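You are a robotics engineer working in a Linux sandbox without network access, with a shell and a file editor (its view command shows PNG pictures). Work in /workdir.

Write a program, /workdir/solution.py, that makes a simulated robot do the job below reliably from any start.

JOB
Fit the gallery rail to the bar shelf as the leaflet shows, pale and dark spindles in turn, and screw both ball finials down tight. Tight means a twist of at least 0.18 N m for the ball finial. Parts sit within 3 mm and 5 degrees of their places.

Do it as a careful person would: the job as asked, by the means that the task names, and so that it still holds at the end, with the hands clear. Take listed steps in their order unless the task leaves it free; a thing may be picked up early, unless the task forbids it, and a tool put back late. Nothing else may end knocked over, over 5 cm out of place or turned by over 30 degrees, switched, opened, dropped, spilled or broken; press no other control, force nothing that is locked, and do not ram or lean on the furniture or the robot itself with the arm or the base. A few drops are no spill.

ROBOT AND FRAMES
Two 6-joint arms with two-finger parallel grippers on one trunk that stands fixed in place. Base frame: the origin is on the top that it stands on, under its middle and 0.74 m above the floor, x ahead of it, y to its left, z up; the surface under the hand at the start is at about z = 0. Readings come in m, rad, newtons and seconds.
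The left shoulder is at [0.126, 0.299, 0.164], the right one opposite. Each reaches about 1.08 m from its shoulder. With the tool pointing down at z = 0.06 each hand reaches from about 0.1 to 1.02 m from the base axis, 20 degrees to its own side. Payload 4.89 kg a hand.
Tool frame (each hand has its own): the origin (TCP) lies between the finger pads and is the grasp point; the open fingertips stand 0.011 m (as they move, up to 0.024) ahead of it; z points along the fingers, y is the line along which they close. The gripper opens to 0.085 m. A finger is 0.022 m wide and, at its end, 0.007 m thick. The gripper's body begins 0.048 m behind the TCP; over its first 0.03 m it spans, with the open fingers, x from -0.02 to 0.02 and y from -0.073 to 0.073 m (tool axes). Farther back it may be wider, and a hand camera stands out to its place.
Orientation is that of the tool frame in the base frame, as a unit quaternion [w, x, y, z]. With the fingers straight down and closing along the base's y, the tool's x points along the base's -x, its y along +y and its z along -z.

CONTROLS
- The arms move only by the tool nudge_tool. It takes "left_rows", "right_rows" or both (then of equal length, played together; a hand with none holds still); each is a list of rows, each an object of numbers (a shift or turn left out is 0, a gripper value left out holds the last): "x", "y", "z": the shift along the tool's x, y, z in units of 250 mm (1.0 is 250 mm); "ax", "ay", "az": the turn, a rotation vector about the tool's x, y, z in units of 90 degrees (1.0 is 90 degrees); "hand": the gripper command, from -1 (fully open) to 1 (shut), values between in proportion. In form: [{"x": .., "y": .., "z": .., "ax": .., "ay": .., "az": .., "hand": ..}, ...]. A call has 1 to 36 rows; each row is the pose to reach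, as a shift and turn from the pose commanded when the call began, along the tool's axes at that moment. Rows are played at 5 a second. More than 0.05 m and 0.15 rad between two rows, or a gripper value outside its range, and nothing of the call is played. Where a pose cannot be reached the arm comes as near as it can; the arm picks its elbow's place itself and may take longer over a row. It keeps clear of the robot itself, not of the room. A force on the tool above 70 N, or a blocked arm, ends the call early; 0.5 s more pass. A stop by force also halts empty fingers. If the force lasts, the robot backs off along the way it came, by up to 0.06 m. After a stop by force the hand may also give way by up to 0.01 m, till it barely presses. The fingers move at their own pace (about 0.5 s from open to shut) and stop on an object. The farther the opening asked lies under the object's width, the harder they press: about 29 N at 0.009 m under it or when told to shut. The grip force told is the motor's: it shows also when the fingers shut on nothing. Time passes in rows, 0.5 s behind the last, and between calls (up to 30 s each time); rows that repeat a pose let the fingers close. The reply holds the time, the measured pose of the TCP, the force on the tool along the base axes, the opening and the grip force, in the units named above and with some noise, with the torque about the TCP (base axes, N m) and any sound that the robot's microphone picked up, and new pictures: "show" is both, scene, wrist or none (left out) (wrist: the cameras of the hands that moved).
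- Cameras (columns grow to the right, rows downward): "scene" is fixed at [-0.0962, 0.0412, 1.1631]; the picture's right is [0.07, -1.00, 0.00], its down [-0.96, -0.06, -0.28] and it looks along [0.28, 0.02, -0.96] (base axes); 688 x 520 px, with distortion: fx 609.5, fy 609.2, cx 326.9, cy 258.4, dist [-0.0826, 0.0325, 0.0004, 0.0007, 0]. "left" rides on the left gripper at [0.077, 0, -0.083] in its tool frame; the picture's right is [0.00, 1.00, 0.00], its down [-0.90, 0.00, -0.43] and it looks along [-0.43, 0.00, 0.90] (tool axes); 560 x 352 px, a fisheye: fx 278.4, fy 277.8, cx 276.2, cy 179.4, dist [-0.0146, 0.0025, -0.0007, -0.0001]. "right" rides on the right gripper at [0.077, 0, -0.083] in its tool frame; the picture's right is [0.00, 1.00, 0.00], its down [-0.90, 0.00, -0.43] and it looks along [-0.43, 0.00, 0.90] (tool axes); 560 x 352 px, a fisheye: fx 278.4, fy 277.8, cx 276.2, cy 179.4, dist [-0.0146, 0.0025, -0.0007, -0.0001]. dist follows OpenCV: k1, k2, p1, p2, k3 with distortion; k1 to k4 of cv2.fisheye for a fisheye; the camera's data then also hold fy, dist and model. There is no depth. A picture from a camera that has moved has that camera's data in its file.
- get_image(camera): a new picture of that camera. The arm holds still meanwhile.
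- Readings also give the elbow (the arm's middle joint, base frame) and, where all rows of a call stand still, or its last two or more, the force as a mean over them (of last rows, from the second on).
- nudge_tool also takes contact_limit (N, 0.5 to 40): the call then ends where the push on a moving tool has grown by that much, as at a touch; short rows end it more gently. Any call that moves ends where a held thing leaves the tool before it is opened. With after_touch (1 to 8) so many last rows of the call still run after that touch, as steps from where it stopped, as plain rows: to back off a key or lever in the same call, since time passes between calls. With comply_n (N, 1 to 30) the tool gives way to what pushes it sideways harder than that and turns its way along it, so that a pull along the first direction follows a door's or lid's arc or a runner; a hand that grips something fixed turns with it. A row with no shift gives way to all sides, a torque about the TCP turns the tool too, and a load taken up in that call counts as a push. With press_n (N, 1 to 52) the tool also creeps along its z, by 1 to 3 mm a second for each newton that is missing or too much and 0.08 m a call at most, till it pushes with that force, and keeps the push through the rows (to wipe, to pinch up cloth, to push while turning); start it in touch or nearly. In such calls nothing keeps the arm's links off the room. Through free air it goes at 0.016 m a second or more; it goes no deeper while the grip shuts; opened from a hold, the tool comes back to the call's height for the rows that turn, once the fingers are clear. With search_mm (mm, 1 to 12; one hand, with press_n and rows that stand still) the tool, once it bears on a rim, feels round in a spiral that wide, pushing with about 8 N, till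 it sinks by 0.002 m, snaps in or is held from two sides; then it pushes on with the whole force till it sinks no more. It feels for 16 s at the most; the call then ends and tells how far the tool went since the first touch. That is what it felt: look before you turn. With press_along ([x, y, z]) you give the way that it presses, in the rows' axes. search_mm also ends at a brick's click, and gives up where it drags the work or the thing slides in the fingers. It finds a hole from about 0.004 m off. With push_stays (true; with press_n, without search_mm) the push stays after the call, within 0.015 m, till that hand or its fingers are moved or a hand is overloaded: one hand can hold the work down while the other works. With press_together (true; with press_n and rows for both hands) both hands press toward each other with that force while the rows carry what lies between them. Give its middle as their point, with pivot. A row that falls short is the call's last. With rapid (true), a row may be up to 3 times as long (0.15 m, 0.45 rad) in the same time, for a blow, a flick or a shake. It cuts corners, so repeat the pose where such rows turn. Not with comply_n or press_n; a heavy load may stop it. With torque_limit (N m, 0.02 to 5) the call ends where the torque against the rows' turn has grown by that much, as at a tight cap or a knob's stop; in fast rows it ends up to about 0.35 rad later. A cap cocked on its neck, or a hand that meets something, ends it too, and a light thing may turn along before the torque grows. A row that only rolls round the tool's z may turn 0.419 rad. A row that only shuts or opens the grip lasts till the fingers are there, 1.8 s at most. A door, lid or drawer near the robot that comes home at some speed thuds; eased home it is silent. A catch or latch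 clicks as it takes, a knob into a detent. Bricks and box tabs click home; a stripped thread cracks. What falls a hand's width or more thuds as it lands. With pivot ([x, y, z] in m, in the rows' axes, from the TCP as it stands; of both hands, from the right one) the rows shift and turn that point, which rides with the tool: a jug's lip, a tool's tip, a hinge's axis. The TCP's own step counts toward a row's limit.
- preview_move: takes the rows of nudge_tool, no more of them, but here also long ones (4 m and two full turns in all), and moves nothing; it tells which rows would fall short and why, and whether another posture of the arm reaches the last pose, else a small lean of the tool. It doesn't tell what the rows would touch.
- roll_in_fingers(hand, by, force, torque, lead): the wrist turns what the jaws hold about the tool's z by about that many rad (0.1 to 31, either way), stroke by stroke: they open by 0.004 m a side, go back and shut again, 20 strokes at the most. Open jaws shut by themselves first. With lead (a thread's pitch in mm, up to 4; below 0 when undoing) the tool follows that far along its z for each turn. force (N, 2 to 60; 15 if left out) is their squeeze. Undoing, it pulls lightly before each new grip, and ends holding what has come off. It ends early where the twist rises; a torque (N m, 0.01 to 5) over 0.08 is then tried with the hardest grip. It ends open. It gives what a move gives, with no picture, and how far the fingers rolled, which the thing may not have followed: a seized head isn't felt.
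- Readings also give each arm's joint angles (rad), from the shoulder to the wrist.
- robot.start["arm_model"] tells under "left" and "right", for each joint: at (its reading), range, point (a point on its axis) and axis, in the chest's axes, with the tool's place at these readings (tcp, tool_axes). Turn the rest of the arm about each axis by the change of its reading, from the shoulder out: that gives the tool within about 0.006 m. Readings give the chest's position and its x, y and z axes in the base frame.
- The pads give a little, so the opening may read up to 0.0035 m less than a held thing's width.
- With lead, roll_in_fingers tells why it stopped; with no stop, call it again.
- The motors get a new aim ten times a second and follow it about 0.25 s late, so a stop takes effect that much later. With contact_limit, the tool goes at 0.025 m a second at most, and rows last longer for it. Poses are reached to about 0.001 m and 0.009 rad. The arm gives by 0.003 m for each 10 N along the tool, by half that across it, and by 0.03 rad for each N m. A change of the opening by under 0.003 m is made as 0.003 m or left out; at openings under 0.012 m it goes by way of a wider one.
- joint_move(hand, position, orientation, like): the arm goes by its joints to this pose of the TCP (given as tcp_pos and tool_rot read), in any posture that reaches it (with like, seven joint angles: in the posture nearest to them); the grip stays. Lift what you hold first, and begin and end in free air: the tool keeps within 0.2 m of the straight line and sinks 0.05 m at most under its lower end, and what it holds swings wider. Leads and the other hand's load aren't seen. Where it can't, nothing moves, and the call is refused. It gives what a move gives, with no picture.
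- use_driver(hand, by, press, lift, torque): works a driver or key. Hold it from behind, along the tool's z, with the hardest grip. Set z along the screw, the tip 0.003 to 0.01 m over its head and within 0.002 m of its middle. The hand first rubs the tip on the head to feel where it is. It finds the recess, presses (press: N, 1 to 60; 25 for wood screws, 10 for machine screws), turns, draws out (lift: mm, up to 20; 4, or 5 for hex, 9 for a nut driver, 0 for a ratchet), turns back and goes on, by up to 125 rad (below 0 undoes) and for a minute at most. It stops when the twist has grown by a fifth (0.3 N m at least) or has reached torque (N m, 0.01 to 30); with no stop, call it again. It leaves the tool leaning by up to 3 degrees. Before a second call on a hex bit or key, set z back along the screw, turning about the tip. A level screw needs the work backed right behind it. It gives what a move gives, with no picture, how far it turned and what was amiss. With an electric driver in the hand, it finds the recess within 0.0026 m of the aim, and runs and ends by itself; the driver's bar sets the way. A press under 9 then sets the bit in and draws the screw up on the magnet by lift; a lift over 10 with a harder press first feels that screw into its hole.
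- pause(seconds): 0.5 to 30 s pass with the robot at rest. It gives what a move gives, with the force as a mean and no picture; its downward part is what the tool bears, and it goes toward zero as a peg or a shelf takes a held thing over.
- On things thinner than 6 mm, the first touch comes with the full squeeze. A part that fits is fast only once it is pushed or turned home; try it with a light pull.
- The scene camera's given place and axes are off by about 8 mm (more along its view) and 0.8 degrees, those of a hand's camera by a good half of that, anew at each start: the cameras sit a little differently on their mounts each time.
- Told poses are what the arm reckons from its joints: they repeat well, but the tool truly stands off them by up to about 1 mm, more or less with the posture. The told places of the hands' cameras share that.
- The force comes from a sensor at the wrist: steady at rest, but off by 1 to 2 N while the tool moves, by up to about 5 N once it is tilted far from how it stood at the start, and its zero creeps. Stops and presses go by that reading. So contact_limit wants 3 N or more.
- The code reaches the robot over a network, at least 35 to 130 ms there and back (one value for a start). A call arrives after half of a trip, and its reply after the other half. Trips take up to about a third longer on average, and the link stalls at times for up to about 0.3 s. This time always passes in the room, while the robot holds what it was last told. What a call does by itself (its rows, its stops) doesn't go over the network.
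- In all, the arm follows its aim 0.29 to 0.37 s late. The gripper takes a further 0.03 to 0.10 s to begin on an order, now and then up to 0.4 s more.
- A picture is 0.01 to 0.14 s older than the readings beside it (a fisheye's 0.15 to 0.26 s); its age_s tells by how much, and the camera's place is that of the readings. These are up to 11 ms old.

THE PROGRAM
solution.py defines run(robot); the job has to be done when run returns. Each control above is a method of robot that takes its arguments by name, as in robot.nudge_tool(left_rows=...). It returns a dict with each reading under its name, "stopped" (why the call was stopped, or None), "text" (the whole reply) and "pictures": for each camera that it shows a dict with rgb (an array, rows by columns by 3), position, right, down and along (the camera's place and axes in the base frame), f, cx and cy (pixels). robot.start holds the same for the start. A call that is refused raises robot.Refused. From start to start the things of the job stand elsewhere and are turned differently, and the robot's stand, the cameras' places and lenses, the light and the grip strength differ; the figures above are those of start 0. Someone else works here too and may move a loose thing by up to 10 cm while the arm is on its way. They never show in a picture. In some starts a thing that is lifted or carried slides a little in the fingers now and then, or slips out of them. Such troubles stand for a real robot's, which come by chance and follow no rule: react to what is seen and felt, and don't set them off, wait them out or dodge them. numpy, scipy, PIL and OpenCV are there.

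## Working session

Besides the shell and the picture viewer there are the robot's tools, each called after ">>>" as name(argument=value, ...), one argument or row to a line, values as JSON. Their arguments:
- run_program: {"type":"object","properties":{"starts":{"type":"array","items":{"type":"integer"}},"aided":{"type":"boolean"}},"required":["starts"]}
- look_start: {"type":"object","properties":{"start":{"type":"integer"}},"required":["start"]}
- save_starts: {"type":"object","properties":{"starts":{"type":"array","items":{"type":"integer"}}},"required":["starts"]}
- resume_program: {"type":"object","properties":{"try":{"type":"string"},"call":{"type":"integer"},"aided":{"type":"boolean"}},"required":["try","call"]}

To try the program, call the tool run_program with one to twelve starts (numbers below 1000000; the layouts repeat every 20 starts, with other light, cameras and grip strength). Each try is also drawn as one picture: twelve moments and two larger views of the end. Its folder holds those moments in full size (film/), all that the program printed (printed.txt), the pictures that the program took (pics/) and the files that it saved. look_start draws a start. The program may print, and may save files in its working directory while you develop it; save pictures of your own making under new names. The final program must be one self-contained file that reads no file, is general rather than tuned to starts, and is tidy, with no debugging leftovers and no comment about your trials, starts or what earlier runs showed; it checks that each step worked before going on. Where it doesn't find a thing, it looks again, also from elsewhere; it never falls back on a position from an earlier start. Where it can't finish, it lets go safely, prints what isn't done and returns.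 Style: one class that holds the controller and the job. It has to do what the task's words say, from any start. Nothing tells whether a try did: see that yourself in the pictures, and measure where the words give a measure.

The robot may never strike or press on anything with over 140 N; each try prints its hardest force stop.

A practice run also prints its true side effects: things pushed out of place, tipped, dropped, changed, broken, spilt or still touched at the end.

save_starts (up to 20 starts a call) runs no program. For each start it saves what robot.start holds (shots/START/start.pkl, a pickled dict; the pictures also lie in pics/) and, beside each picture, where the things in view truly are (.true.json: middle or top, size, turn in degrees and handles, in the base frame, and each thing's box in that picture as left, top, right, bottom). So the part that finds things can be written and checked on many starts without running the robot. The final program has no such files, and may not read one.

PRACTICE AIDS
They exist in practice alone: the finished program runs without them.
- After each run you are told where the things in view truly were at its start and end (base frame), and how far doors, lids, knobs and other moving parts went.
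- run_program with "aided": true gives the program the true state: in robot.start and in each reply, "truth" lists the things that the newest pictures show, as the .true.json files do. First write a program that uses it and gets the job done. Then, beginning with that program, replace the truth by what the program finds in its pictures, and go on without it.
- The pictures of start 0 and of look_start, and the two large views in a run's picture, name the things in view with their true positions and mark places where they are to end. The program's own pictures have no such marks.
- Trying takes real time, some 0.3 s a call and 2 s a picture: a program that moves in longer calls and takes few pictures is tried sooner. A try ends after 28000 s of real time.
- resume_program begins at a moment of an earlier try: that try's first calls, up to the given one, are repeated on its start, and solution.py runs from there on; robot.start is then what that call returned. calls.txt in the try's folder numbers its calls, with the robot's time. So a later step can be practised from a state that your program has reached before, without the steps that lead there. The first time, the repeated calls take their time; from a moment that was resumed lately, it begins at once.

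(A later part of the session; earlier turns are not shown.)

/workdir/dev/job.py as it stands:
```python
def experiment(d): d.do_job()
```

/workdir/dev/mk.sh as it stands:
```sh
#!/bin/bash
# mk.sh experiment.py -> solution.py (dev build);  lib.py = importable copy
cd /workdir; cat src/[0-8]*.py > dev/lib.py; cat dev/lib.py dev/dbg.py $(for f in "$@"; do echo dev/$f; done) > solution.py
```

```bash
cd /workdir && cat src/60_fit.py
```

```text
    # ------------------------------------------------------------ fitting the parts

    def held(self, hand):
        return carried(self.load[hand], *self.pose(hand))

    def bring_over(self, hand, seat):
        """Carries the held part to above its seat, and measures the shelf from there."""
        for _ in range(5):
            way = self.way_to(hand, self.load[hand], [self.seated(seat)], seat)
            if way is None:
                break
            arrived = self.go_to(hand, way)
            self.keep_hold(hand)
            if arrived:
                view = self.shoot(hand)
                if self.fit_shelf([view], self.shelf, [self.held(hand)]):
                    return view
                self.measure_shelf(hand, seat.along)
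        raise Setback(f'the {seat.kind.name} could not be brought to its seat')

    def off_seat(self, hand, seat):
        """How far the held part's foot is from where it is to end."""
        part, goal = self.held(hand), self.seated(seat)
        return part.middle - goal.middle - lowest(seat.kind, goal.axes) * (part.axes[:, 2] - Z)

    def line_up(self, hand, seat, above, aside=np.zeros(3)):
        """Holds the part square and so far above its seat, as exactly as the arm's whole millimetres allow."""
        for _ in range(3):
            part, goal = self.held(hand), self.seated(seat)
            swing = np.cross(part.axes[:, 2], Z)
            if seat.kind is RAIL:
                swing = swing + np.cross(part.axes[:, 0], goal.axes[:, 0]) * np.sign(part.axes[:, 0] @ goal.axes[:, 0]) * Z
            swing = np.round(swing / (0.5 * DEG)) * 0.5 * DEG * (np.abs(swing).max() > (0.3 if seat.kind is RAIL else 1.2) * DEG)
            place, axes = self.pose(hand)
            foot = part.middle - lowest(seat.kind, goal.axes) * part.axes[:, 2]
            shift = np.round(above * Z + aside - self.off_seat(hand, seat) + (foot - place) - turn(swing) @ (foot - place), 3)
            if not swing.any() and not shift[:2].any() and abs(shift[2]) < 0.002:
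                break
            place, axes = self.aim[hand]
            poses = self.straight(hand, place + shift, turn(swing) @ axes, 0.01)
            self.play(hand, poses + poses[-1:])
            self.keep_hold(hand)
        self.note('  lined up', (self.off_seat(hand, seat) - aside) * 1000, round(tilt_of(self.held(hand).axes) / DEG, 1))

    def sink(self, hand, seat, left, step, limit, **options):
        """Lowers the held part till so much is left to its seat, or till it meets something. Tells what is left."""
        self.descend(hand, self.pose(hand)[0][2] - self.off_seat(hand, seat)[2] + left, step, limit, **options)
        self.keep_hold(hand)
        self.note('  sank', self.off_seat(hand, seat) * 1000, self.force(hand))
        return self.off_seat(hand, seat)[2]

    def feel_in(self, hand, seat, force, radius):
        """Feels round for the opening with the held part pressed down. Tells what is left to its seat."""
        down = self.aim[hand][1].T @ -Z
        self.play(hand, [self.aim[hand]] * 5, press_n=force, search_mm=radius, press_along=list(map(float, down)))
        self.keep_hold(hand)
        self.note('  felt', self.off_seat(hand, seat) * 1000, self.force(hand), self.said())
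        return self.off_seat(hand, seat)[2]

    def measure_held_spindle(self, hand):
        """With the spindle's foot on the shelf's top: its height is known, and a picture shows how it hangs."""
        view = self.shoot(hand)
        part = self.held(hand)
        part.middle[2] = self.shelf.place[2] + part.kind.length / 2
        self.fit_shelf([view], self.shelf, [part])
        pinch = part.middle + part.kind.grip * part.axes[:, 2]
        swings = turn(np.arange(-14, 14.1, 0.5)[:, None] * DEG * view.tool[:, 1])
        guesses = [part_at(part.kind, pinch + swing @ (part.middle - pinch), swing @ part.axes) for swing in swings]
        samples = [evidence(view, part, 0.018, 0.0007, self.known())]
        seen = settle(guesses[np.argmax(gain(guesses, samples, 0.0006))], samples, [0.0006] * 4, (1, 1, 0, 0, 0, 0))
        self.note('  in hand', self.describe_hold(hand, seen), round(match(seen, samples), 2))
        self.load[hand] = hold_of(seen if match(seen, samples) > 0.3 else part, *self.pose(hand))

    def seat_spindle(self, hand, seat):
        """Touches the shelf beside the hole, then tries the points round its middle till the tenon goes in."""
        for _ in range(2):
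            self.line_up(hand, seat, 0.03, 0.012 * self.shelf.axes[:, 1])
            if self.sink(hand, seat, 0.003, 0.002, 3) < 0.0045:
                raise Setback('the spindle did not touch the shelf')
            self.measure_held_spindle(hand)
            self.line_up(hand, seat, TENON + 0.004)
            sideways = self.pose(hand)[1][:, 1]
            offsets = level_grid((-6, 7), (-6, 7), 0, 1).reshape(-1, 3) / 1000 + self.off_seat(hand, seat) * [1, 1, 0]
            offsets = offsets[np.argsort(np.hypot(np.linalg.norm(offsets, axis=1), 1.3 * offsets @ sideways))]
            for offset in offsets[:16]:
                off = self.off_seat(hand, seat)
                over = np.append(np.round(offset - off, 3)[:2], TENON + 0.003 - off[2])
                self.shift(hand, [over * Z, over, over] + [over - down * Z for down in np.arange(0.0015, 0.016, 0.0015)],
                           contact_limit=5)
                self.keep_hold(hand)
                left = self.off_seat(hand, seat)[2]
                self.note('  hop', offset[:2] * 1000, self.off_seat(hand, seat) * 1000, self.force(hand))
                if 0.002 < left < TENON - 0.002:
                    left = self.sink(hand, seat, -0.001, 0.001, 8)
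                if left < 0.0045:
                    return
            self.rise(hand, 0.01)
        raise Setback('the spindle did not find its hole')

    def seat_post(self, hand, seat):
        """The post may catch on the stud's tip, and again where the thread ends."""
        self.line_up(hand, seat, 0.107)
        left = self.sink(hand, seat, 0.062, 0.003, 4)
        for radius in (4, 2, 7, 2):
            if left > 0.066:
                self.feel_in(hand, seat, 10, radius if left > 0.079 else 2)
                left = self.sink(hand, seat, 0.062, 0.002, 6)
        for _ in range(3):
            if 0.003 < left < 0.066:
                left = self.sink(hand, seat, -0.001, 0.004, 10, comply_n=2)
        if left > 0.03:
            raise Setback('the post did not go over its stud')

    def seat_finial(self, hand, seat):
        """Sets the finial on the stud's tip, where it sinks till its thread meets the stud's."""
        self.line_up(hand, seat, 0.028)
        left = self.sink(hand, seat, 0.002, 0.002, 3)
        for radius in (3, 6):
            if left > 0.008:
                before, left = left, self.feel_in(hand, seat, 8, radius)
                if before - left > 0.003:
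                    return
        if not 0.003 < left < 0.0095:
            raise Setback('the finial did not go onto its stud')

    def measure_held_rail(self, hand, view):
        """Measures how the rail sits in the fingers by the holes that the camera sees."""
        rail, rim = self.held(hand), np.tile(ring(1, 16), (9, 1))
        holes = np.repeat(np.arange(-4, 5) * PITCH, 16)[:, None] * X + RAIL.half[2] * Z

        def moved(p):
            return part_at(RAIL, rail.middle + rail.axes @ p[:3], rail.axes @ turn(np.append(0, p[3:5])))

        def outline(p, view, wider=0.0):
            part = moved(p)
            return view, part.middle + (holes + (HOLE_RADIUS + p[5] + wider) * rim) @ part.axes.T, rim @ part.axes.T, 1.0

        def contrast(p):
            (inner, _), (outer, seen) = (patches(view, outline(p, view, wider)[1]) for wider in (-0.001, 0.0015))
            return np.sum(seen * np.clip((outer - inner)[:, 0] / (outer[:, 0] + 10), -0.2, 0.3))

        guesses = [np.array([along, 0, up, pitch * DEG, 0, 0]) for along, up, pitch in
                   product(np.arange(-0.012, 0.0121, 0.0015), (-0.005, -0.0025, 0, 0.002), np.arange(-9, 9.1, 1.5))]
        spread = np.array([0.01, 0.001, 0.003, 0.1, 0.02, 0.0004])
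        p, share = fit_outline([view], outline, spread, (5, 3, 2, 2), darker_inside, max(guesses, key=contrast))
        self.note('  rail in hand', p * [1000, 1000, 1000, 1 / DEG, 1 / DEG, 1000], round(share, 2))
        if share < 0.35:
            raise Setback('the rail could not be measured in the fingers')
        self.load[hand] = hold_of(moved(p), view.place, view.tool)

    def seat_rail(self, hand, seat, view):
        """The rail goes over the studs first, and then over the seven tenons at once."""
        self.measure_held_rail(hand, view)
        for _ in range(4):
            self.line_up(hand, seat, 0.04)
            left = self.sink(hand, seat, -0.001, 0.002, 5)
            for _ in range(3):
                if left > 0.003:
                    left = self.feel_in(hand, seat, 10, 2)
                    self.measure_held_rail(hand, self.shoot(hand))
                    left = self.off_seat(hand, seat)[2]
            if left < 0.003:
                return
            self.rise(hand, 0.04 - left)
            view = self.shoot(hand)
            self.fit_shelf([view], self.shelf, [self.held(hand)])
            self.measure_held_rail(hand, view)
        raise Setback('the rail did not go over the spindles')

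    def tighten(self, seat):
        """Takes the ball from straight above and turns it down its thread till it is tight."""
        ball = self.seated(seat)
        ball.middle += 0.004 * Z
        hold = pinched(ball, 0.0)
        ways = {hand: self.way_in(hand, [(spun, hold) for spun in spins_of(ball)], FINIAL.width + 0.016, seat) for hand in SIDE}
        hand = min(SIDE, key=lambda hand: ways[hand].cost + 0.3 * (hand != self.hand) if ways[hand] else np.inf)
        way = ways[hand]
        if not way or not self.go_to(hand, way, way.opening):
            raise Setback('no hand got to the finial')
        if not self.fit_shelf([self.shoot(hand)], self.shelf):
            self.measure_shelf(hand, seat.along)
            raise Setback('the shelf has been moved')
        self.shift(hand, [np.round(self.seated(seat).middle - self.pose(hand)[0], 3) * [1, 1, 0]] * 2)
        if self.descend(hand, way.place[2], 0.005, 5) > 0.003:
            raise Setback('the fingers did not get round the finial')
        for _ in range(8):
            reply = self.call('roll_in_fingers', hand=hand, by=4 * np.pi, lead=1.0, torque=TIGHT)
            self.aim[hand] = self.pose(hand)
            self.note('  rolled', (self.pose(hand)[0] - way.place) * 1000, self.said(), reply['stopped'])
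            if reply['stopped'] or 'twist' in reply['text']:
                seat.done = True
                break
        self.rise(hand, 0.05)

    # ------------------------------------------------------------ the job

    def move_on(self, seat):
        """Makes one move with a part toward its seat."""
        part = min(self.find(seat.kind), key=lambda part: (
            -round(part.axes[2, 2], 1) - 2 * (part is self.set_aside), np.linalg.norm(part.middle - self.seated(seat).middle)))
        move = self.next_move(SIDE, part, seat)
        hand = move.hand if move else 'left' if part.middle[1] < 0.05 else 'right'
        part = self.inspect(hand, part)
        move = self.next_move([hand], part, seat) or self.next_move([OTHER[hand]], part, seat)
        if move is None:
            self.loose.remove(part)
            self.loose.append(part)
            raise Setback(f'no way was found to take the {seat.kind.name}')
        hand = move.hand
        self.note('move', hand, self.describe_move(move))
        self.pick(hand, part, move.take)
        if move.seat is None:
            if not self.set_down(hand, [move.goal]):
                raise Setback(f'the {seat.kind.name} could not be set down')
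            self.set_aside = self.loose[-1]
            return
        view = self.bring_over(hand, seat)
        if seat.kind is RAIL:
            self.seat_rail(hand, seat, view)
        else:
            {POST: self.seat_post, FINIAL: self.seat_finial}.get(seat.kind, self.seat_spindle)(hand, seat)
        self.let_go(hand, 0.05)
        seat.filled = True
        self.check_seats(hand, seat, True)
        if seat.kind is RAIL:
            seat.done = seat.filled

    def recover(self, seat):
        """After a setback: gets the hand clear and empty, and looks where a part that slipped has got to."""
        hand = self.hand
        part = self.load[hand] and self.held(hand)
        if part and not self.holds(hand):
            self.let_go(hand, 0.0)
        height = self.pose(hand)[0][2]
        if height < 0.22:
            self.rise(hand, min(0.22 - height, 0.12))
        if self.holds(hand):
            self.put_aside(hand)
        elif part:
            self.load[hand] = None
            self.check_seats(hand, seat, False)
            if not seat.filled:
                self.look_near(hand, part)

    def get_ready(self):
        self.raise_arms()
        self.get_to_know_shelf('left')
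        self.find_leaflet('left')
        self.survey(*STRETCHES[0])
        self.get_to_know_shelf('right')
        self.survey(*STRETCHES[1])
        self.unseen, self.stretch = [], 2
        # The right end comes first: a finial on the left one is in the way of the left arm's shoulder.
        for seat in self.seats:
            seat.along *= np.sign(self.shelf.axes[1, 0])

    def work(self):
        """Takes the first step that is not done, again and again, till all are done or one has had its tries."""
        trouble = None
        while seat := next((seat for seat in self.seats if not seat.done), None):
            seat.tries += 1
            if seat.tries > 14:
                raise Setback(trouble or f'the {seat.kind.name} did not stay in its seat')
            self.note('STEP', seat.kind.name, round(seat.along, 3), seat.tries)
            try:
                if trouble:
                    self.recover(seat)
                trouble = None
                if not seat.filled:
                    self.move_on(seat)
                elif not seat.done:
                    self.tighten(seat)
            except Setback as setback:
                trouble = str(setback)
                self.note('SETBACK', trouble)

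    def do_job(self):
        try:
            self.get_ready()
            self.work()
        except Setback as setback:
            left = ', '.join(seat.kind.name for seat in self.seats if not seat.done)
            print(f'Stopped: {setback}. Not done: {left}.')
        self.park(self.hand)
```

```bash
cd /workdir && cat src/10_geom.py src/12_fit.py src/14_parts.py
```

```text
# ---------------------------------------------------------------- geometry

def unit(v):
    v = np.asarray(v, float)
    return v / np.maximum(np.linalg.norm(v, axis=-1, keepdims=True), 1e-12)


def turn(rotvec):
    return Rotation.from_rotvec(rotvec).as_matrix()


def turn_of(matrix):
    return Rotation.from_matrix(matrix).as_rotvec()


def heading(angle):
    return np.array([np.cos(angle), np.sin(angle), 0.0])


def frame(z, x):
    """Axes (as columns) with this z, and x as near to the given one as it can be."""
    z = unit(z)
    x = unit(x - z * (x * z).sum(-1, keepdims=True))
    return np.stack([x, np.cross(z, x), z], -1)


def angle_between(a, b):
    return np.arccos(np.clip(np.dot(unit(a), unit(b)), -1, 1))


def box(centre, axes, size):
    return Item(centre=np.asarray(centre, float), axes=axes, half=np.asarray(size) / 2, radius=0.0)


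def rod(a, b, radius):
    """A rod with round ends, as a box of no width with a radius."""
    a, b = np.asarray(a, float), np.asarray(b, float)
    along = b - a + 1e-9 * Z
    return Item(centre=(a + b) / 2, axes=frame(along, np.array([0.6, 0.7, 0.1])),
                half=Z * np.linalg.norm(along) / 2, radius=radius)


def distance_to(solid, points):
    over = np.abs((points - solid.centre) @ solid.axes) - solid.half
    x, y, z = np.moveaxis(over, -1, 0)
    outside = np.sqrt(np.maximum(x, 0) ** 2 + np.maximum(y, 0) ** 2 + np.maximum(z, 0) ** 2)
    return outside + np.minimum(np.maximum(np.maximum(x, y), z), 0) - solid.radius


def finger_reach(opening):
    """How far the fingertips stand ahead of the TCP."""
    return np.sqrt(0.057 ** 2 - (opening / 2 - 0.006) ** 2) - 0.0328


@cache
def hand_balls(opening):
    """The fingers, then the gripper's body and its camera, as rows of (x, y, z, radius) in the tool frame."""
    tip, half = finger_reach(opening), opening / 2
    fingers, body = [], [(0.085, 0, -0.095, 0.028), (0.05, 0, -0.115, 0.022)]
    for s in (1, -1):
        fingers += [(x, s * (half + 0.0035), tip - back, 0.0035)
                    for x in (-0.0078, 0, 0.0078) for back in (0.003, 0.01, 0.018, 0.026)]
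        fingers += [(x, s * (half + 0.009), tip - back, 0.008) for x in (-0.005, 0.005) for back in (0.028, 0.04)]
        knuckle, root = np.array([half + 0.011, tip - 0.048]), np.array([0.047 + 0.3 * half, -0.058])
        for t in (0, 0.5, 1):
            y, z = knuckle + t * (root - knuckle)
            body += [(x, s * y, z, 0.012) for x in (-0.007, 0.007)]
        body += [(0, s * 0.042, -0.075, 0.022), (0, s * 0.015, -0.068, 0.021)]
    body += [(0, 0, z, 0.04) for z in (-0.095, -0.12, -0.145)]
    return np.array(fingers), np.array(body)


# ---------------------------------------------------------------- pictures

def project(view, points):
    """Pixels (column, row) of points in a fisheye picture."""
    c = (np.asarray(points) - view.eye) @ view.axes
    r = np.hypot(c[..., 0], c[..., 1]) + 1e-12
    t = np.arctan2(r, c[..., 2])
    bent = t * (1 + np.polyval(np.append(view.dist[::-1], 0), np.minimum(t * t, 2)))
    return c[..., :2] * (bent / r)[..., None] * view.focus + view.middle


def rays(view, pixels):
    flat = (np.asarray(pixels, float) - view.middle) / view.focus
    bent = np.linalg.norm(flat, axis=-1, keepdims=True) + 1e-12
    t = bent
    for _ in range(4):
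        t = bent / (1 + np.polyval(np.append(view.dist[::-1], 0), t * t))
    return np.concatenate([flat * np.sin(t) / bent, np.cos(t)], -1) @ view.axes.T


def on_level(view, pixels, z):
    ray = rays(view, pixels)
    return view.eye + ray * ((z - view.eye[2]) / np.minimum(ray[..., 2:], -1e-3))


def sample(image, pixels, how=cv2.INTER_LINEAR):
    """An image's values at pixels of any shape; zero outside the image."""
    flat = pixels.reshape(-1, 2).astype(np.float32)
    grid = np.vstack([flat, np.zeros((-len(flat) % 256 or 256, 2), np.float32)]).reshape(-1, 256, 2)
    values = cv2.remap(image, grid, None, how).reshape((-1,) + image.shape[2:])
    return values[:len(flat)].reshape(pixels.shape[:-1] + image.shape[2:])


def level_grid(xs, ys, z, step):
    x, y = np.meshgrid(np.arange(*xs, step), np.arange(*ys, step), indexing='ij')
    return np.stack([x, y, np.full_like(x, z)], -1)


def patches(view, grid):
    """The picture laid out on a grid of points, and where it has anything to show."""
    pixels = project(view, grid)
    return sample(view.rgb, pixels), sample(view.free, pixels) > 0.99


def ring(radius, count):
    angles = np.arange(count) * 2 * np.pi / count
    return radius * np.column_stack([np.cos(angles), np.sin(angles), np.zeros(count)])


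def dark_spots(view, grid, radius):
    """Where a level grid of 1 mm shows holes: spots much darker than all of a ring round them."""
    rgb, seen = patches(view, grid)
    red = cv2.GaussianBlur(rgb[..., 0], (0, 0), 1.2) + 4
    size = round(radius * 1000)
    rim = cv2.circle(np.zeros((2 * size + 1,) * 2, np.uint8), (size, size), size, 1)
    depth = cv2.GaussianBlur(np.maximum(1 - red / cv2.erode(red * seen + 1, rim), 0), (0, 0), 1)
    return grid[(depth > 0.25) & (depth == cv2.dilate(depth, np.ones((11, 11))))]


def rows_of_holes(spots, count):
    """(middle, direction) of each straight row of so many spots, one pitch apart."""
    rows, tree = [], cKDTree(spots)
    for a, b in combinations(spots, 2):
        if abs(np.linalg.norm(b - a) / (PITCH * (count - 1)) - 1) < 0.05:
            misses, nearest = tree.query(np.linspace(a, b, count))
            if misses.max() < 0.003:
                rows.append((spots[nearest].mean(0), unit(b - a)))
    return rows


def edge_marks(view, points, outward, reach, strength):
    """Looks across an outline for its edge: the pixels found, the directions looked in, and how clear each edge is."""
    pixels = project(view, points)
    across = unit(project(view, points + 1e-4 * outward) - pixels)
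    steps = np.arange(-reach - 1.5, reach + 1.6, 0.5)
    lines = pixels[:, None] + across[:, None] * steps[:, None]
    colours = sample(view.rgb, lines)
    score = strength(colours[:, :-4], colours[:, 4:])
    steps = steps[2:-2]
    best = np.argmax(score[:, 1:-1] * (1 - 0.3 * (steps[1:-1] / reach) ** 2), 1) + 1
    before, peak, after = (score[np.arange(len(score)), best + k] for k in (-1, 0, 1))
    shift = steps[best] + np.clip(0.25 * (before - after) / np.minimum(before - 2 * peak + after, -1e-6), -0.5, 0.5)
    seen = sample(view.free, lines).min(1) > 0.99
    return pixels + across * shift[:, None], across, np.clip(peak, 0, 1) * seen


def fit_outline(views, outline, spread, reaches, strength, start=None):
    """Fits parameters, each zero within its spread, so that outline(parameters, view) lies on the pictures' edges.

    The outline gives the view to use, points, their outward directions and weights. Returns the parameters and the
    share of the outline that lies on a clear edge.
    """
    found = np.zeros(len(spread)) if start is None else start / spread
    for reach in reaches:
        marks = []
        for view in views:
            view, points, outward, weights = outline(found * spread, view)
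            pixels, across, clear = edge_marks(view, points, outward, reach, strength)
            marks.append((pixels, across, clear * weights, weights * (sample(view.free, pixels) > 0.99)))

        def misses(scaled):
            outlines = (outline(scaled * spread, view) for view in views)
            return np.concatenate([((project(view, points) - pixels) * across).sum(1)
                                   for (view, points, *_), (pixels, across, *_) in zip(outlines, marks)])

        clear = np.concatenate([mark[2] for mark in marks])
        for _ in range(3):
            miss = misses(found)
            slopes = np.column_stack([misses(found + 1e-3 * step) - miss for step in np.eye(len(found))]) / 1e-3
            weights = clear / (1 + (miss / max(reach / 3, 0.6)) ** 2)
            found = found - np.linalg.solve(slopes.T @ (slopes * weights[:, None]) + np.eye(len(found)),
                                            slopes.T @ (miss * weights) + found)
    on_edge = np.minimum(2 * clear, 1) * (np.abs(misses(found)) < 1)
    return found * spread, on_edge.sum() / max(sum(mark[3].sum() for mark in marks), 1)


def darker_inside(inner, outer):
    return 2 * (outer[..., 0] - inner[..., 0]) / (outer[..., 0].max(1, keepdims=True) + 10)


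def materials(rgb, wood):
    """For each material, how likely each pixel is to show it."""
    smooth = cv2.GaussianBlur(rgb, (0, 0), 0.6) + 6
    red, green, blue = np.moveaxis(np.log(smooth / (wood + 6).astype(np.float32)), -1, 0)
    grain = (1.2 / smooth[..., 1]) ** 2
    odds = {'other': np.full_like(green, 1.0)}
    for name, mean, spread, together in COLOURS:
        a, b, c = red - green - mean[0], green - blue - mean[1], green - mean[2]
        aa, bb, ab = spread[0] ** 2 + grain, spread[1] ** 2 + grain, together * spread[0] * spread[1]
        size = aa * bb - ab ** 2
        far = (a * a * bb - 2 * a * b * ab + b * b * aa) / size + (c / spread[2]) ** 2
        odds[name] = odds.get(name, 0) + (1 + far / 8) ** -5.5 / (np.sqrt(size) * spread[2])
    total = sum(odds.values())
    return {name: value / total for name, value in odds.items()}


def part_at(kind, middle, axes):
    return Item(kind=kind, middle=middle, axes=axes)


def upright(axis):
    """Axes for a turned part with this axis."""
    return frame(axis, np.array([0.6, 0.7, 0.1]))


def tilt_of(axes):
    return np.arccos(np.clip(axes[2, 2], -1, 1))


def inside(kind, middles, axes, eye, sight):
    """How far each line of sight passes inside a part's outline, for rows of its middles and axes."""
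    if hasattr(kind, 'half'):
        local = sight @ axes
        moment = np.abs(np.cross(np.einsum('ni,nij->nj', eye - middles, axes)[:, None], local))
        span = np.abs(local) @ np.abs(np.cross(np.eye(3), kind.half))
        return ((span - moment) / np.sqrt(np.maximum(1 - local ** 2, 1e-6))).min(-1)
    to, axes, sight = (np.float32(v) for v in (middles - axes[..., 2] * kind.length / 2 - eye, axes[..., 2], sight))
    cosine, reach = axes @ sight.T, to @ sight.T
    sine = np.sqrt(np.maximum(1 - cosine ** 2, 1e-5))
    along = (reach * cosine - (to * axes).sum(1)[:, None]) / sine
    across = np.sqrt(np.maximum((to ** 2).sum(1)[:, None] - reach ** 2 - along ** 2, 0))
    depth = np.full_like(across, -1)
    for low, high, radius in kind.cylinders.tolist():
        cap = np.abs(cosine) * np.sqrt(np.maximum(radius ** 2 - across ** 2, 0))
        past = np.maximum(low * sine - along, along - high * sine)
        depth = np.maximum(depth, np.minimum(radius - across, cap - past))
    for height, radius in kind.balls:
        depth = np.maximum(depth, radius - np.hypot(across, along - height * sine))
    return depth


def inside_part(part, eye, sight):
    return inside(part.kind, part.middle[None], part.axes[None], eye, sight)[0]


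def lowest(kind, axes):
    """How far a part with these axes reaches below its middle."""
    if hasattr(kind, 'half'):
        return np.abs(axes[..., 2, :]) @ kind.half
    up, level = axes[..., 2, 2], np.hypot(axes[..., 0, 2], axes[..., 1, 2])
    drops = [radius * level - (height - kind.length / 2) * up for *ends, radius in kind.cylinders for height in ends]
    return np.max(drops + [radius - (height - kind.length / 2) * up for height, radius in kind.balls], 0)


def evidence(view, part, margin, step, known, anyhow=False):
    """Lines of sight, this far apart, in and round a part's outline: how much each shows its material, and counts.

    Known parts that hide it, or that are of the same material, say nothing. With anyhow, it may be turned any way.
    """
    to, radius = part.middle - view.eye, part.kind.length * 0.6 + margin
    offsets = level_grid((-radius, radius), (-radius, radius), 0, step).reshape(-1, 3)
    sight = unit(to + offsets[np.linalg.norm(offsets, axis=1) < radius] @ frame(to, view.axes[:, 0]).T)
    if not anyhow:
        sight = sight[inside_part(part, view.eye, sight) > -margin]
    pixels = project(view, view.eye + sight)
    share, counts = sample(view.shares[part.kind.material], pixels), sample(view.free, pixels) > 0.99
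    for other in known:
        hides = other.kind is not SHELF and np.linalg.norm(other.middle - view.eye) < np.linalg.norm(to)
        mute = (hides & (share < 0.5)) | ((other.kind.material == part.kind.material) & (share > 0.3))
        if np.any(mute):
            counts &= ~(mute & (inside_part(other, view.eye, sight) > -0.0012))
    return Item(eye=view.eye, sight=sight[counts], share=share[counts], step=step)


def soft(depth, blur):
    return 0.5 + 0.5 * np.tanh(depth / blur)


def settle(part, samples, blurs, free=(1,) * 6):
    """Moves a part till its outline covers what the pictures show of its material.

    Free tells which of the shifts along its axes and the turns about them may change.
    """
    kind, middle, axes = part.kind, part.middle, part.axes
    levers = np.array([0.012, 0.19, 0.19]) if kind is RAIL else np.full(3, kind.length / 2)
    probes = np.vstack([np.zeros(6), np.diag(free)]) * 1e-4
    swings = turn(probes[:, 3:] / levers)
    for blur in blurs:
        normal, pull = np.eye(6) * 0.5, np.zeros(6)
        for seen in samples:
            cover = soft(inside(kind, middle + probes[:, :3] @ axes.T, axes @ swings, seen.eye, seen.sight), blur)
            slopes = (cover[1:] - cover[0]) * 1e4 * seen.step
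            normal += slopes @ slopes.T
            pull += slopes @ (seen.share - cover[0]) * seen.step * 1000
        step = np.clip(np.linalg.solve(normal, pull), -3, 3) / 1000
        middle, axes = middle + axes @ step[:3], axes @ turn(step[3:] / levers)
    return part_at(kind, middle, axes)


def gain(parts, samples, blur):
    """How well each of these poses of a part explains the pictures: the area of its material covered, less the rest."""
    middles, axes = np.array([part.middle for part in parts]), np.array([part.axes for part in parts])
    return sum(soft(inside(parts[0].kind, middles, axes, seen.eye, seen.sight), blur) @ (2 * seen.share - 1)
               * seen.step ** 2 for seen in samples)


def match(part, samples):
    """The share of a part's outline that its material fills, less what spills over: 1 at best."""
    filled = room = 0
    for seen in samples:
        depth = inside_part(part, seen.eye, seen.sight)
        filled += seen.share[depth > 0.001].sum() - seen.share[(depth < -0.0015) & (depth > -0.005)].sum()
        room += np.sum(depth > 0.001)
    return filled / (room + 100)


def any_way_round(kind, near):
    """Guesses for a turned part at a point, pointing all ways."""
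    guesses = []
    for tilt, count in ((0, 1), (30, 6), (60, 9), (90, 16), (120, 9), (150, 6), (180, 1)):
        for yaw, slide in product(np.arange(count) * 2 * np.pi / count, (-0.25, 0, 0.25)):
            axes = upright(heading(yaw) * np.sin(tilt * DEG) + Z * np.cos(tilt * DEG))
            middle = near + slide * kind.length * axes[:, 2]
            guesses.append(part_at(kind, np.append(middle[:2], max(middle[2], lowest(kind, axes))), axes))
    return guesses


def fit_part(guesses, views, known):
    """The pose of a part that best explains the pictures, from the best few of some guesses, with its match."""
    kind = guesses[0].kind
    centre = part_at(kind, np.mean([guess.middle for guess in guesses], 0), guesses[0].axes)
    step = np.clip(kind.length / 28, 0.0012, 0.003)
    coarse = [evidence(view, centre, 0.02, step, known, kind is not RAIL) for view in views]
    tried = []
    for i in np.argsort(-gain(guesses, coarse, 0.002)):
        if len(tried) < 5 and all(guesses[i].axes[:, 2] @ other.axes[:, 2] < 0.85 for other in tried):
            tried.append(guesses[i])
    tried = [settle(part, coarse, [0.003] * 4 + [0.0015] * 4) for part in tried]
    if kind is not RAIL and kind is not POST:
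        tried += [settle(part_at(kind, part.middle, part.axes * [1, -1, -1]), coarse, [0.0015] * 4) for part in tried]
    best = tried[np.argmax(gain(tried, coarse, 0.001))]
    fine = [evidence(view, best, 0.008, 0.0015 if kind is RAIL else 0.0008, known) for view in views]
    best = settle(best, fine, [0.001] * 4 + [0.0006] * 4)
    best = squared_up(best, fine)
    best.match = match(best, fine)
    return best


def squared_up(part, samples):
    """A part that nearly stands upright does so exactly, and a rail that nearly lies on a face lies flat on it."""
    kind, axes = part.kind, part.axes
    if kind is RAIL:
        roll = np.arctan2(axes[2, 1], axes[2, 2])
        quarters = np.round(roll / (np.pi / 2))
        if abs(roll - quarters * np.pi / 2) < 10 * DEG:
            axes = axes @ turn((quarters * np.pi / 2 - roll) * X)
        axes = axes @ turn(-np.pi * (quarters // 2) * X)
        return settle(part_at(kind, part.middle, axes), samples, [0.0006] * 3, (1, 1, 1, 0, 1, 1))
    if axes[2, 2] < (0 if kind is POST else -1 if kind is FINIAL else -0.8):
        axes = axes * [1, -1, -1]
    if tilt_of(axes) < (18 if kind is FINIAL else 8) * DEG:
        axes = np.eye(3)
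    return settle(part_at(kind, part.middle, axes), samples, [0.0006] * 3, (1, 1, 1, 0, 0, 0))


def best_patch(level, grid, template, yaws):
    """Where a map on a level grid best shows a pattern, given as weights over (along, across): (score, place, axes)."""
    step = grid[1, 0, 0] - grid[0, 0, 0]
    span = (-step * (0.23 // step), 0.23)
    offsets = level_grid(span, span, 0, step)
    best = (-np.inf,)
    for yaw in yaws:
        axes = turn(yaw * Z)
        weights = np.float32(template(offsets @ axes[:, 0], offsets @ axes[:, 1]))
        weights /= np.where(weights > 0, weights[weights > 0].sum(), -weights[weights < 0].sum())
        score = cv2.filter2D(np.float32(level), -1, weights, borderType=cv2.BORDER_CONSTANT)
        if score.max() > best[0]:
            best = (score.max(), grid.reshape(-1, 3)[score.argmax()], axes)
    return best


def outlined(half, border=0.012):
    """The pattern of a rectangle against its surroundings."""
    def template(along, across):
        out = np.maximum(np.abs(along) - half[0], np.abs(across) - half[1])
        return (out < 0) * 2.0 - (out < border)
    return template


def solid_of(part):
    if hasattr(part.kind, 'half'):
        return box(part.middle, part.axes, 2 * part.kind.half)
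    radius = max([*part.kind.cylinders[:, 2], *(radius for _, radius in part.kind.balls)])
    end = part.axes[:, 2] * (part.kind.length / 2 - radius * 0.7)
    return rod(part.middle - end, part.middle + end, radius)


def balls_of(part):
    """A part as rows of (x, y, z, radius)."""
    solid = solid_of(part)
    long = np.argmax(solid.half)
    radius = solid.radius + np.sort(solid.half)[1]
    stops = np.linspace(-1, 1, int(solid.half[long] / 0.007) + 2) * solid.half[long]
    return np.column_stack([solid.centre + stops[:, None] * solid.axes[:, long], np.full(len(stops), radius)])


def spins_of(part):
    """All the ways to give the axes of a part as it lies."""
    if hasattr(part.kind, 'half'):
        return [part_at(part.kind, part.middle, part.axes * [k, k, 1]) for k in (1, -1)]
    axes = frame(part.axes[:, 2], Z + 1e-3 * X)
    return [part_at(part.kind, part.middle, spun) for spun in axes @ turn(np.arange(0, 360, 15)[:, None] * DEG * Z)]


def tool_for(part, hold):
    """The tool's pose with a part in this pose, where hold is the part's pose in the tool frame."""
    axes = part.axes @ hold.axes.T
    return part.middle - axes @ hold.middle, axes


def carried(hold, place, axes):
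    return part_at(hold.kind, place + axes @ hold.middle, axes @ hold.axes)


def hold_of(part, place, axes):
    return part_at(part.kind, (part.middle - place) @ axes, axes.T @ part.axes)


def pinched(part, lean, shallow=0.0):
    """How to hold a part with the tool leaning so from its z: deep in the fingers, but with them off its ground."""
    kind = part.kind
    axes = (turn(lean * Y) * [-1, 1, -1]).T
    down = -(part.axes @ axes.T)[2]
    corner = 0.011 * np.clip(down[0] / 0.3, -1, 1)
    drop = kind.depth * down[2] + 0.011 * abs(down[0]) + (kind.width / 2 + 0.012) * abs(down[1])
    room = lowest(kind, part.axes) + kind.grip * part.axes[2, 2] - 0.0025
    outward = np.clip((drop - room) / (kind.depth * down[2] + corner * down[0]), shallow, 0.8)
    pad = np.array([outward * corner, 0, finger_reach(kind.width) - kind.depth * (1 - outward)])
    return part_at(kind, pad - kind.grip * axes[:, 2], axes)


def graspable(part):
    """A part as it is to be gripped: a rail that stands on its narrow side is gripped across its thickness."""
    if part.kind is RAIL and abs(part.axes[2, 1]) > abs(part.axes[2, 2]):
        return part_at(RAIL_ON_EDGE, part.middle, part.axes @ turn(-np.sign(part.axes[2, 1]) * np.pi / 2 * X))
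    return part


def resting(kind, spot, how):
    """Poses in which a part can be left at a spot: 1 ready to be fitted, 2 lying, 3 leaning so far that it sinks down."""
    if hasattr(kind, 'half'):
        rolls = () if how > 1 else (0,) if kind is RAIL else (-48, 48)
        turns = [frame(Z, Y) @ turn(roll * DEG * X) for roll in rolls]
    elif how == 1:
        turns = [np.eye(3)] * (kind in (POST, FINIAL))
    else:
        tilt = (55 if how == 3 else 81 if kind is FINIAL else 90) * DEG
        turns = [turn(yaw * DEG * Z) @ turn(tilt * Y) for yaw in (90, 270, 135, 225, 45, 315, 180, 0)]
    return [part_at(kind, np.append(spot[:2], lowest(kind, axes)), axes) for axes in turns]


def slant_cost(axes):
    """What it costs that the tool slants from pointing straight down."""
    slant = np.pi - tilt_of(axes)
    return 0.5 * slant * (1 + slant)
```

```bash
cd /workdir && dev/mk.sh job.py && python -c "import ast;ast.parse(open('solution.py').read())"
```

```text
(no output)
```

>>> run_program(
  starts=[9],
  aided=true,
)

```text
start 9: the program ran to its end; ended at 2643 s after 1236 calls; force stops 0; side effects: gr spindle1 is still touched; picture: runs/021_start9/film.png
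truly, at the start (base frame, m): bar shelf middle [0.205, 0.094, 0.06], turned -88.0 degrees; pale spindle middle [0.19, 0.49, 0.053], turned -90.0 degrees; dark spindle middle [0.25, 0.49, 0.053], turned -90.0 degrees; pale spindle middle [0.19, 0.44, 0.053], turned -90.0 degrees; dark spindle middle [0.25, 0.44, 0.053], turned -90.0 degrees; pale spindle middle [0.19, 0.39, 0.053], turned -90.0 degrees; dark spindle middle [0.25, 0.39, 0.053], turned -90.0 degrees; pale spindle middle [0.19, 0.34, 0.053], turned -90.0 degrees; end post middle [0.27, -0.18, 0.039], turned 9.0 degrees; end post middle [0.259, -0.267, 0.039], turned -94.0 degrees; hand rail middle [0.381, 0.412, 0.021], turned -86.0 degrees; ball finial middle [0.171, -0.155, 0.022], turned 130.0 degrees; ball finial middle [0.293, -0.143, 0.017], turned -11.0 degrees; gallery rail leaflet middle [0.503, -0.275, 0.133], turned -92.0 degrees; rail rest middle [0.381, 0.412, 0.007], turned -86.0 degrees
truly, at the end (base frame, m): bar shelf middle [0.21, 0.094, 0.06], turned -89.0 degrees; pale spindle middle [0.153, 0.219, 0.066], turned 94.0 degrees; dark spindle middle [0.024, -0.216, 0.691], turned 6.0 degrees; pale spindle middle [0.155, 0.136, 0.066], turned -16.0 degrees; dark spindle middle [0.447, 0.158, 0.009], turned 89.0 degrees; pale spindle middle [0.156, 0.051, 0.066], turned 3.0 degrees; dark spindle middle [0.305, 0.107, 0.008], turned -4.0 degrees; pale spindle middle [0.157, -0.033, 0.066], turned -91.0 degrees; end post middle [0.27, -0.18, 0.039], turned 9.0 degrees; end post middle [0.259, -0.267, 0.039], turned -94.0 degrees; hand rail middle [0.381, 0.412, 0.021], turned -86.0 degrees; ball finial middle [0.171, -0.155, 0.022], turned 130.0 degrees; ball finial middle [0.293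, -0.143, 0.017], turned -11.0 degrees
Stopped: the spindle did not find its hole. Not done: dark spindle, dark spindle, dark spindle, end post, end post, hand rail, ball finial, ball finial.
```

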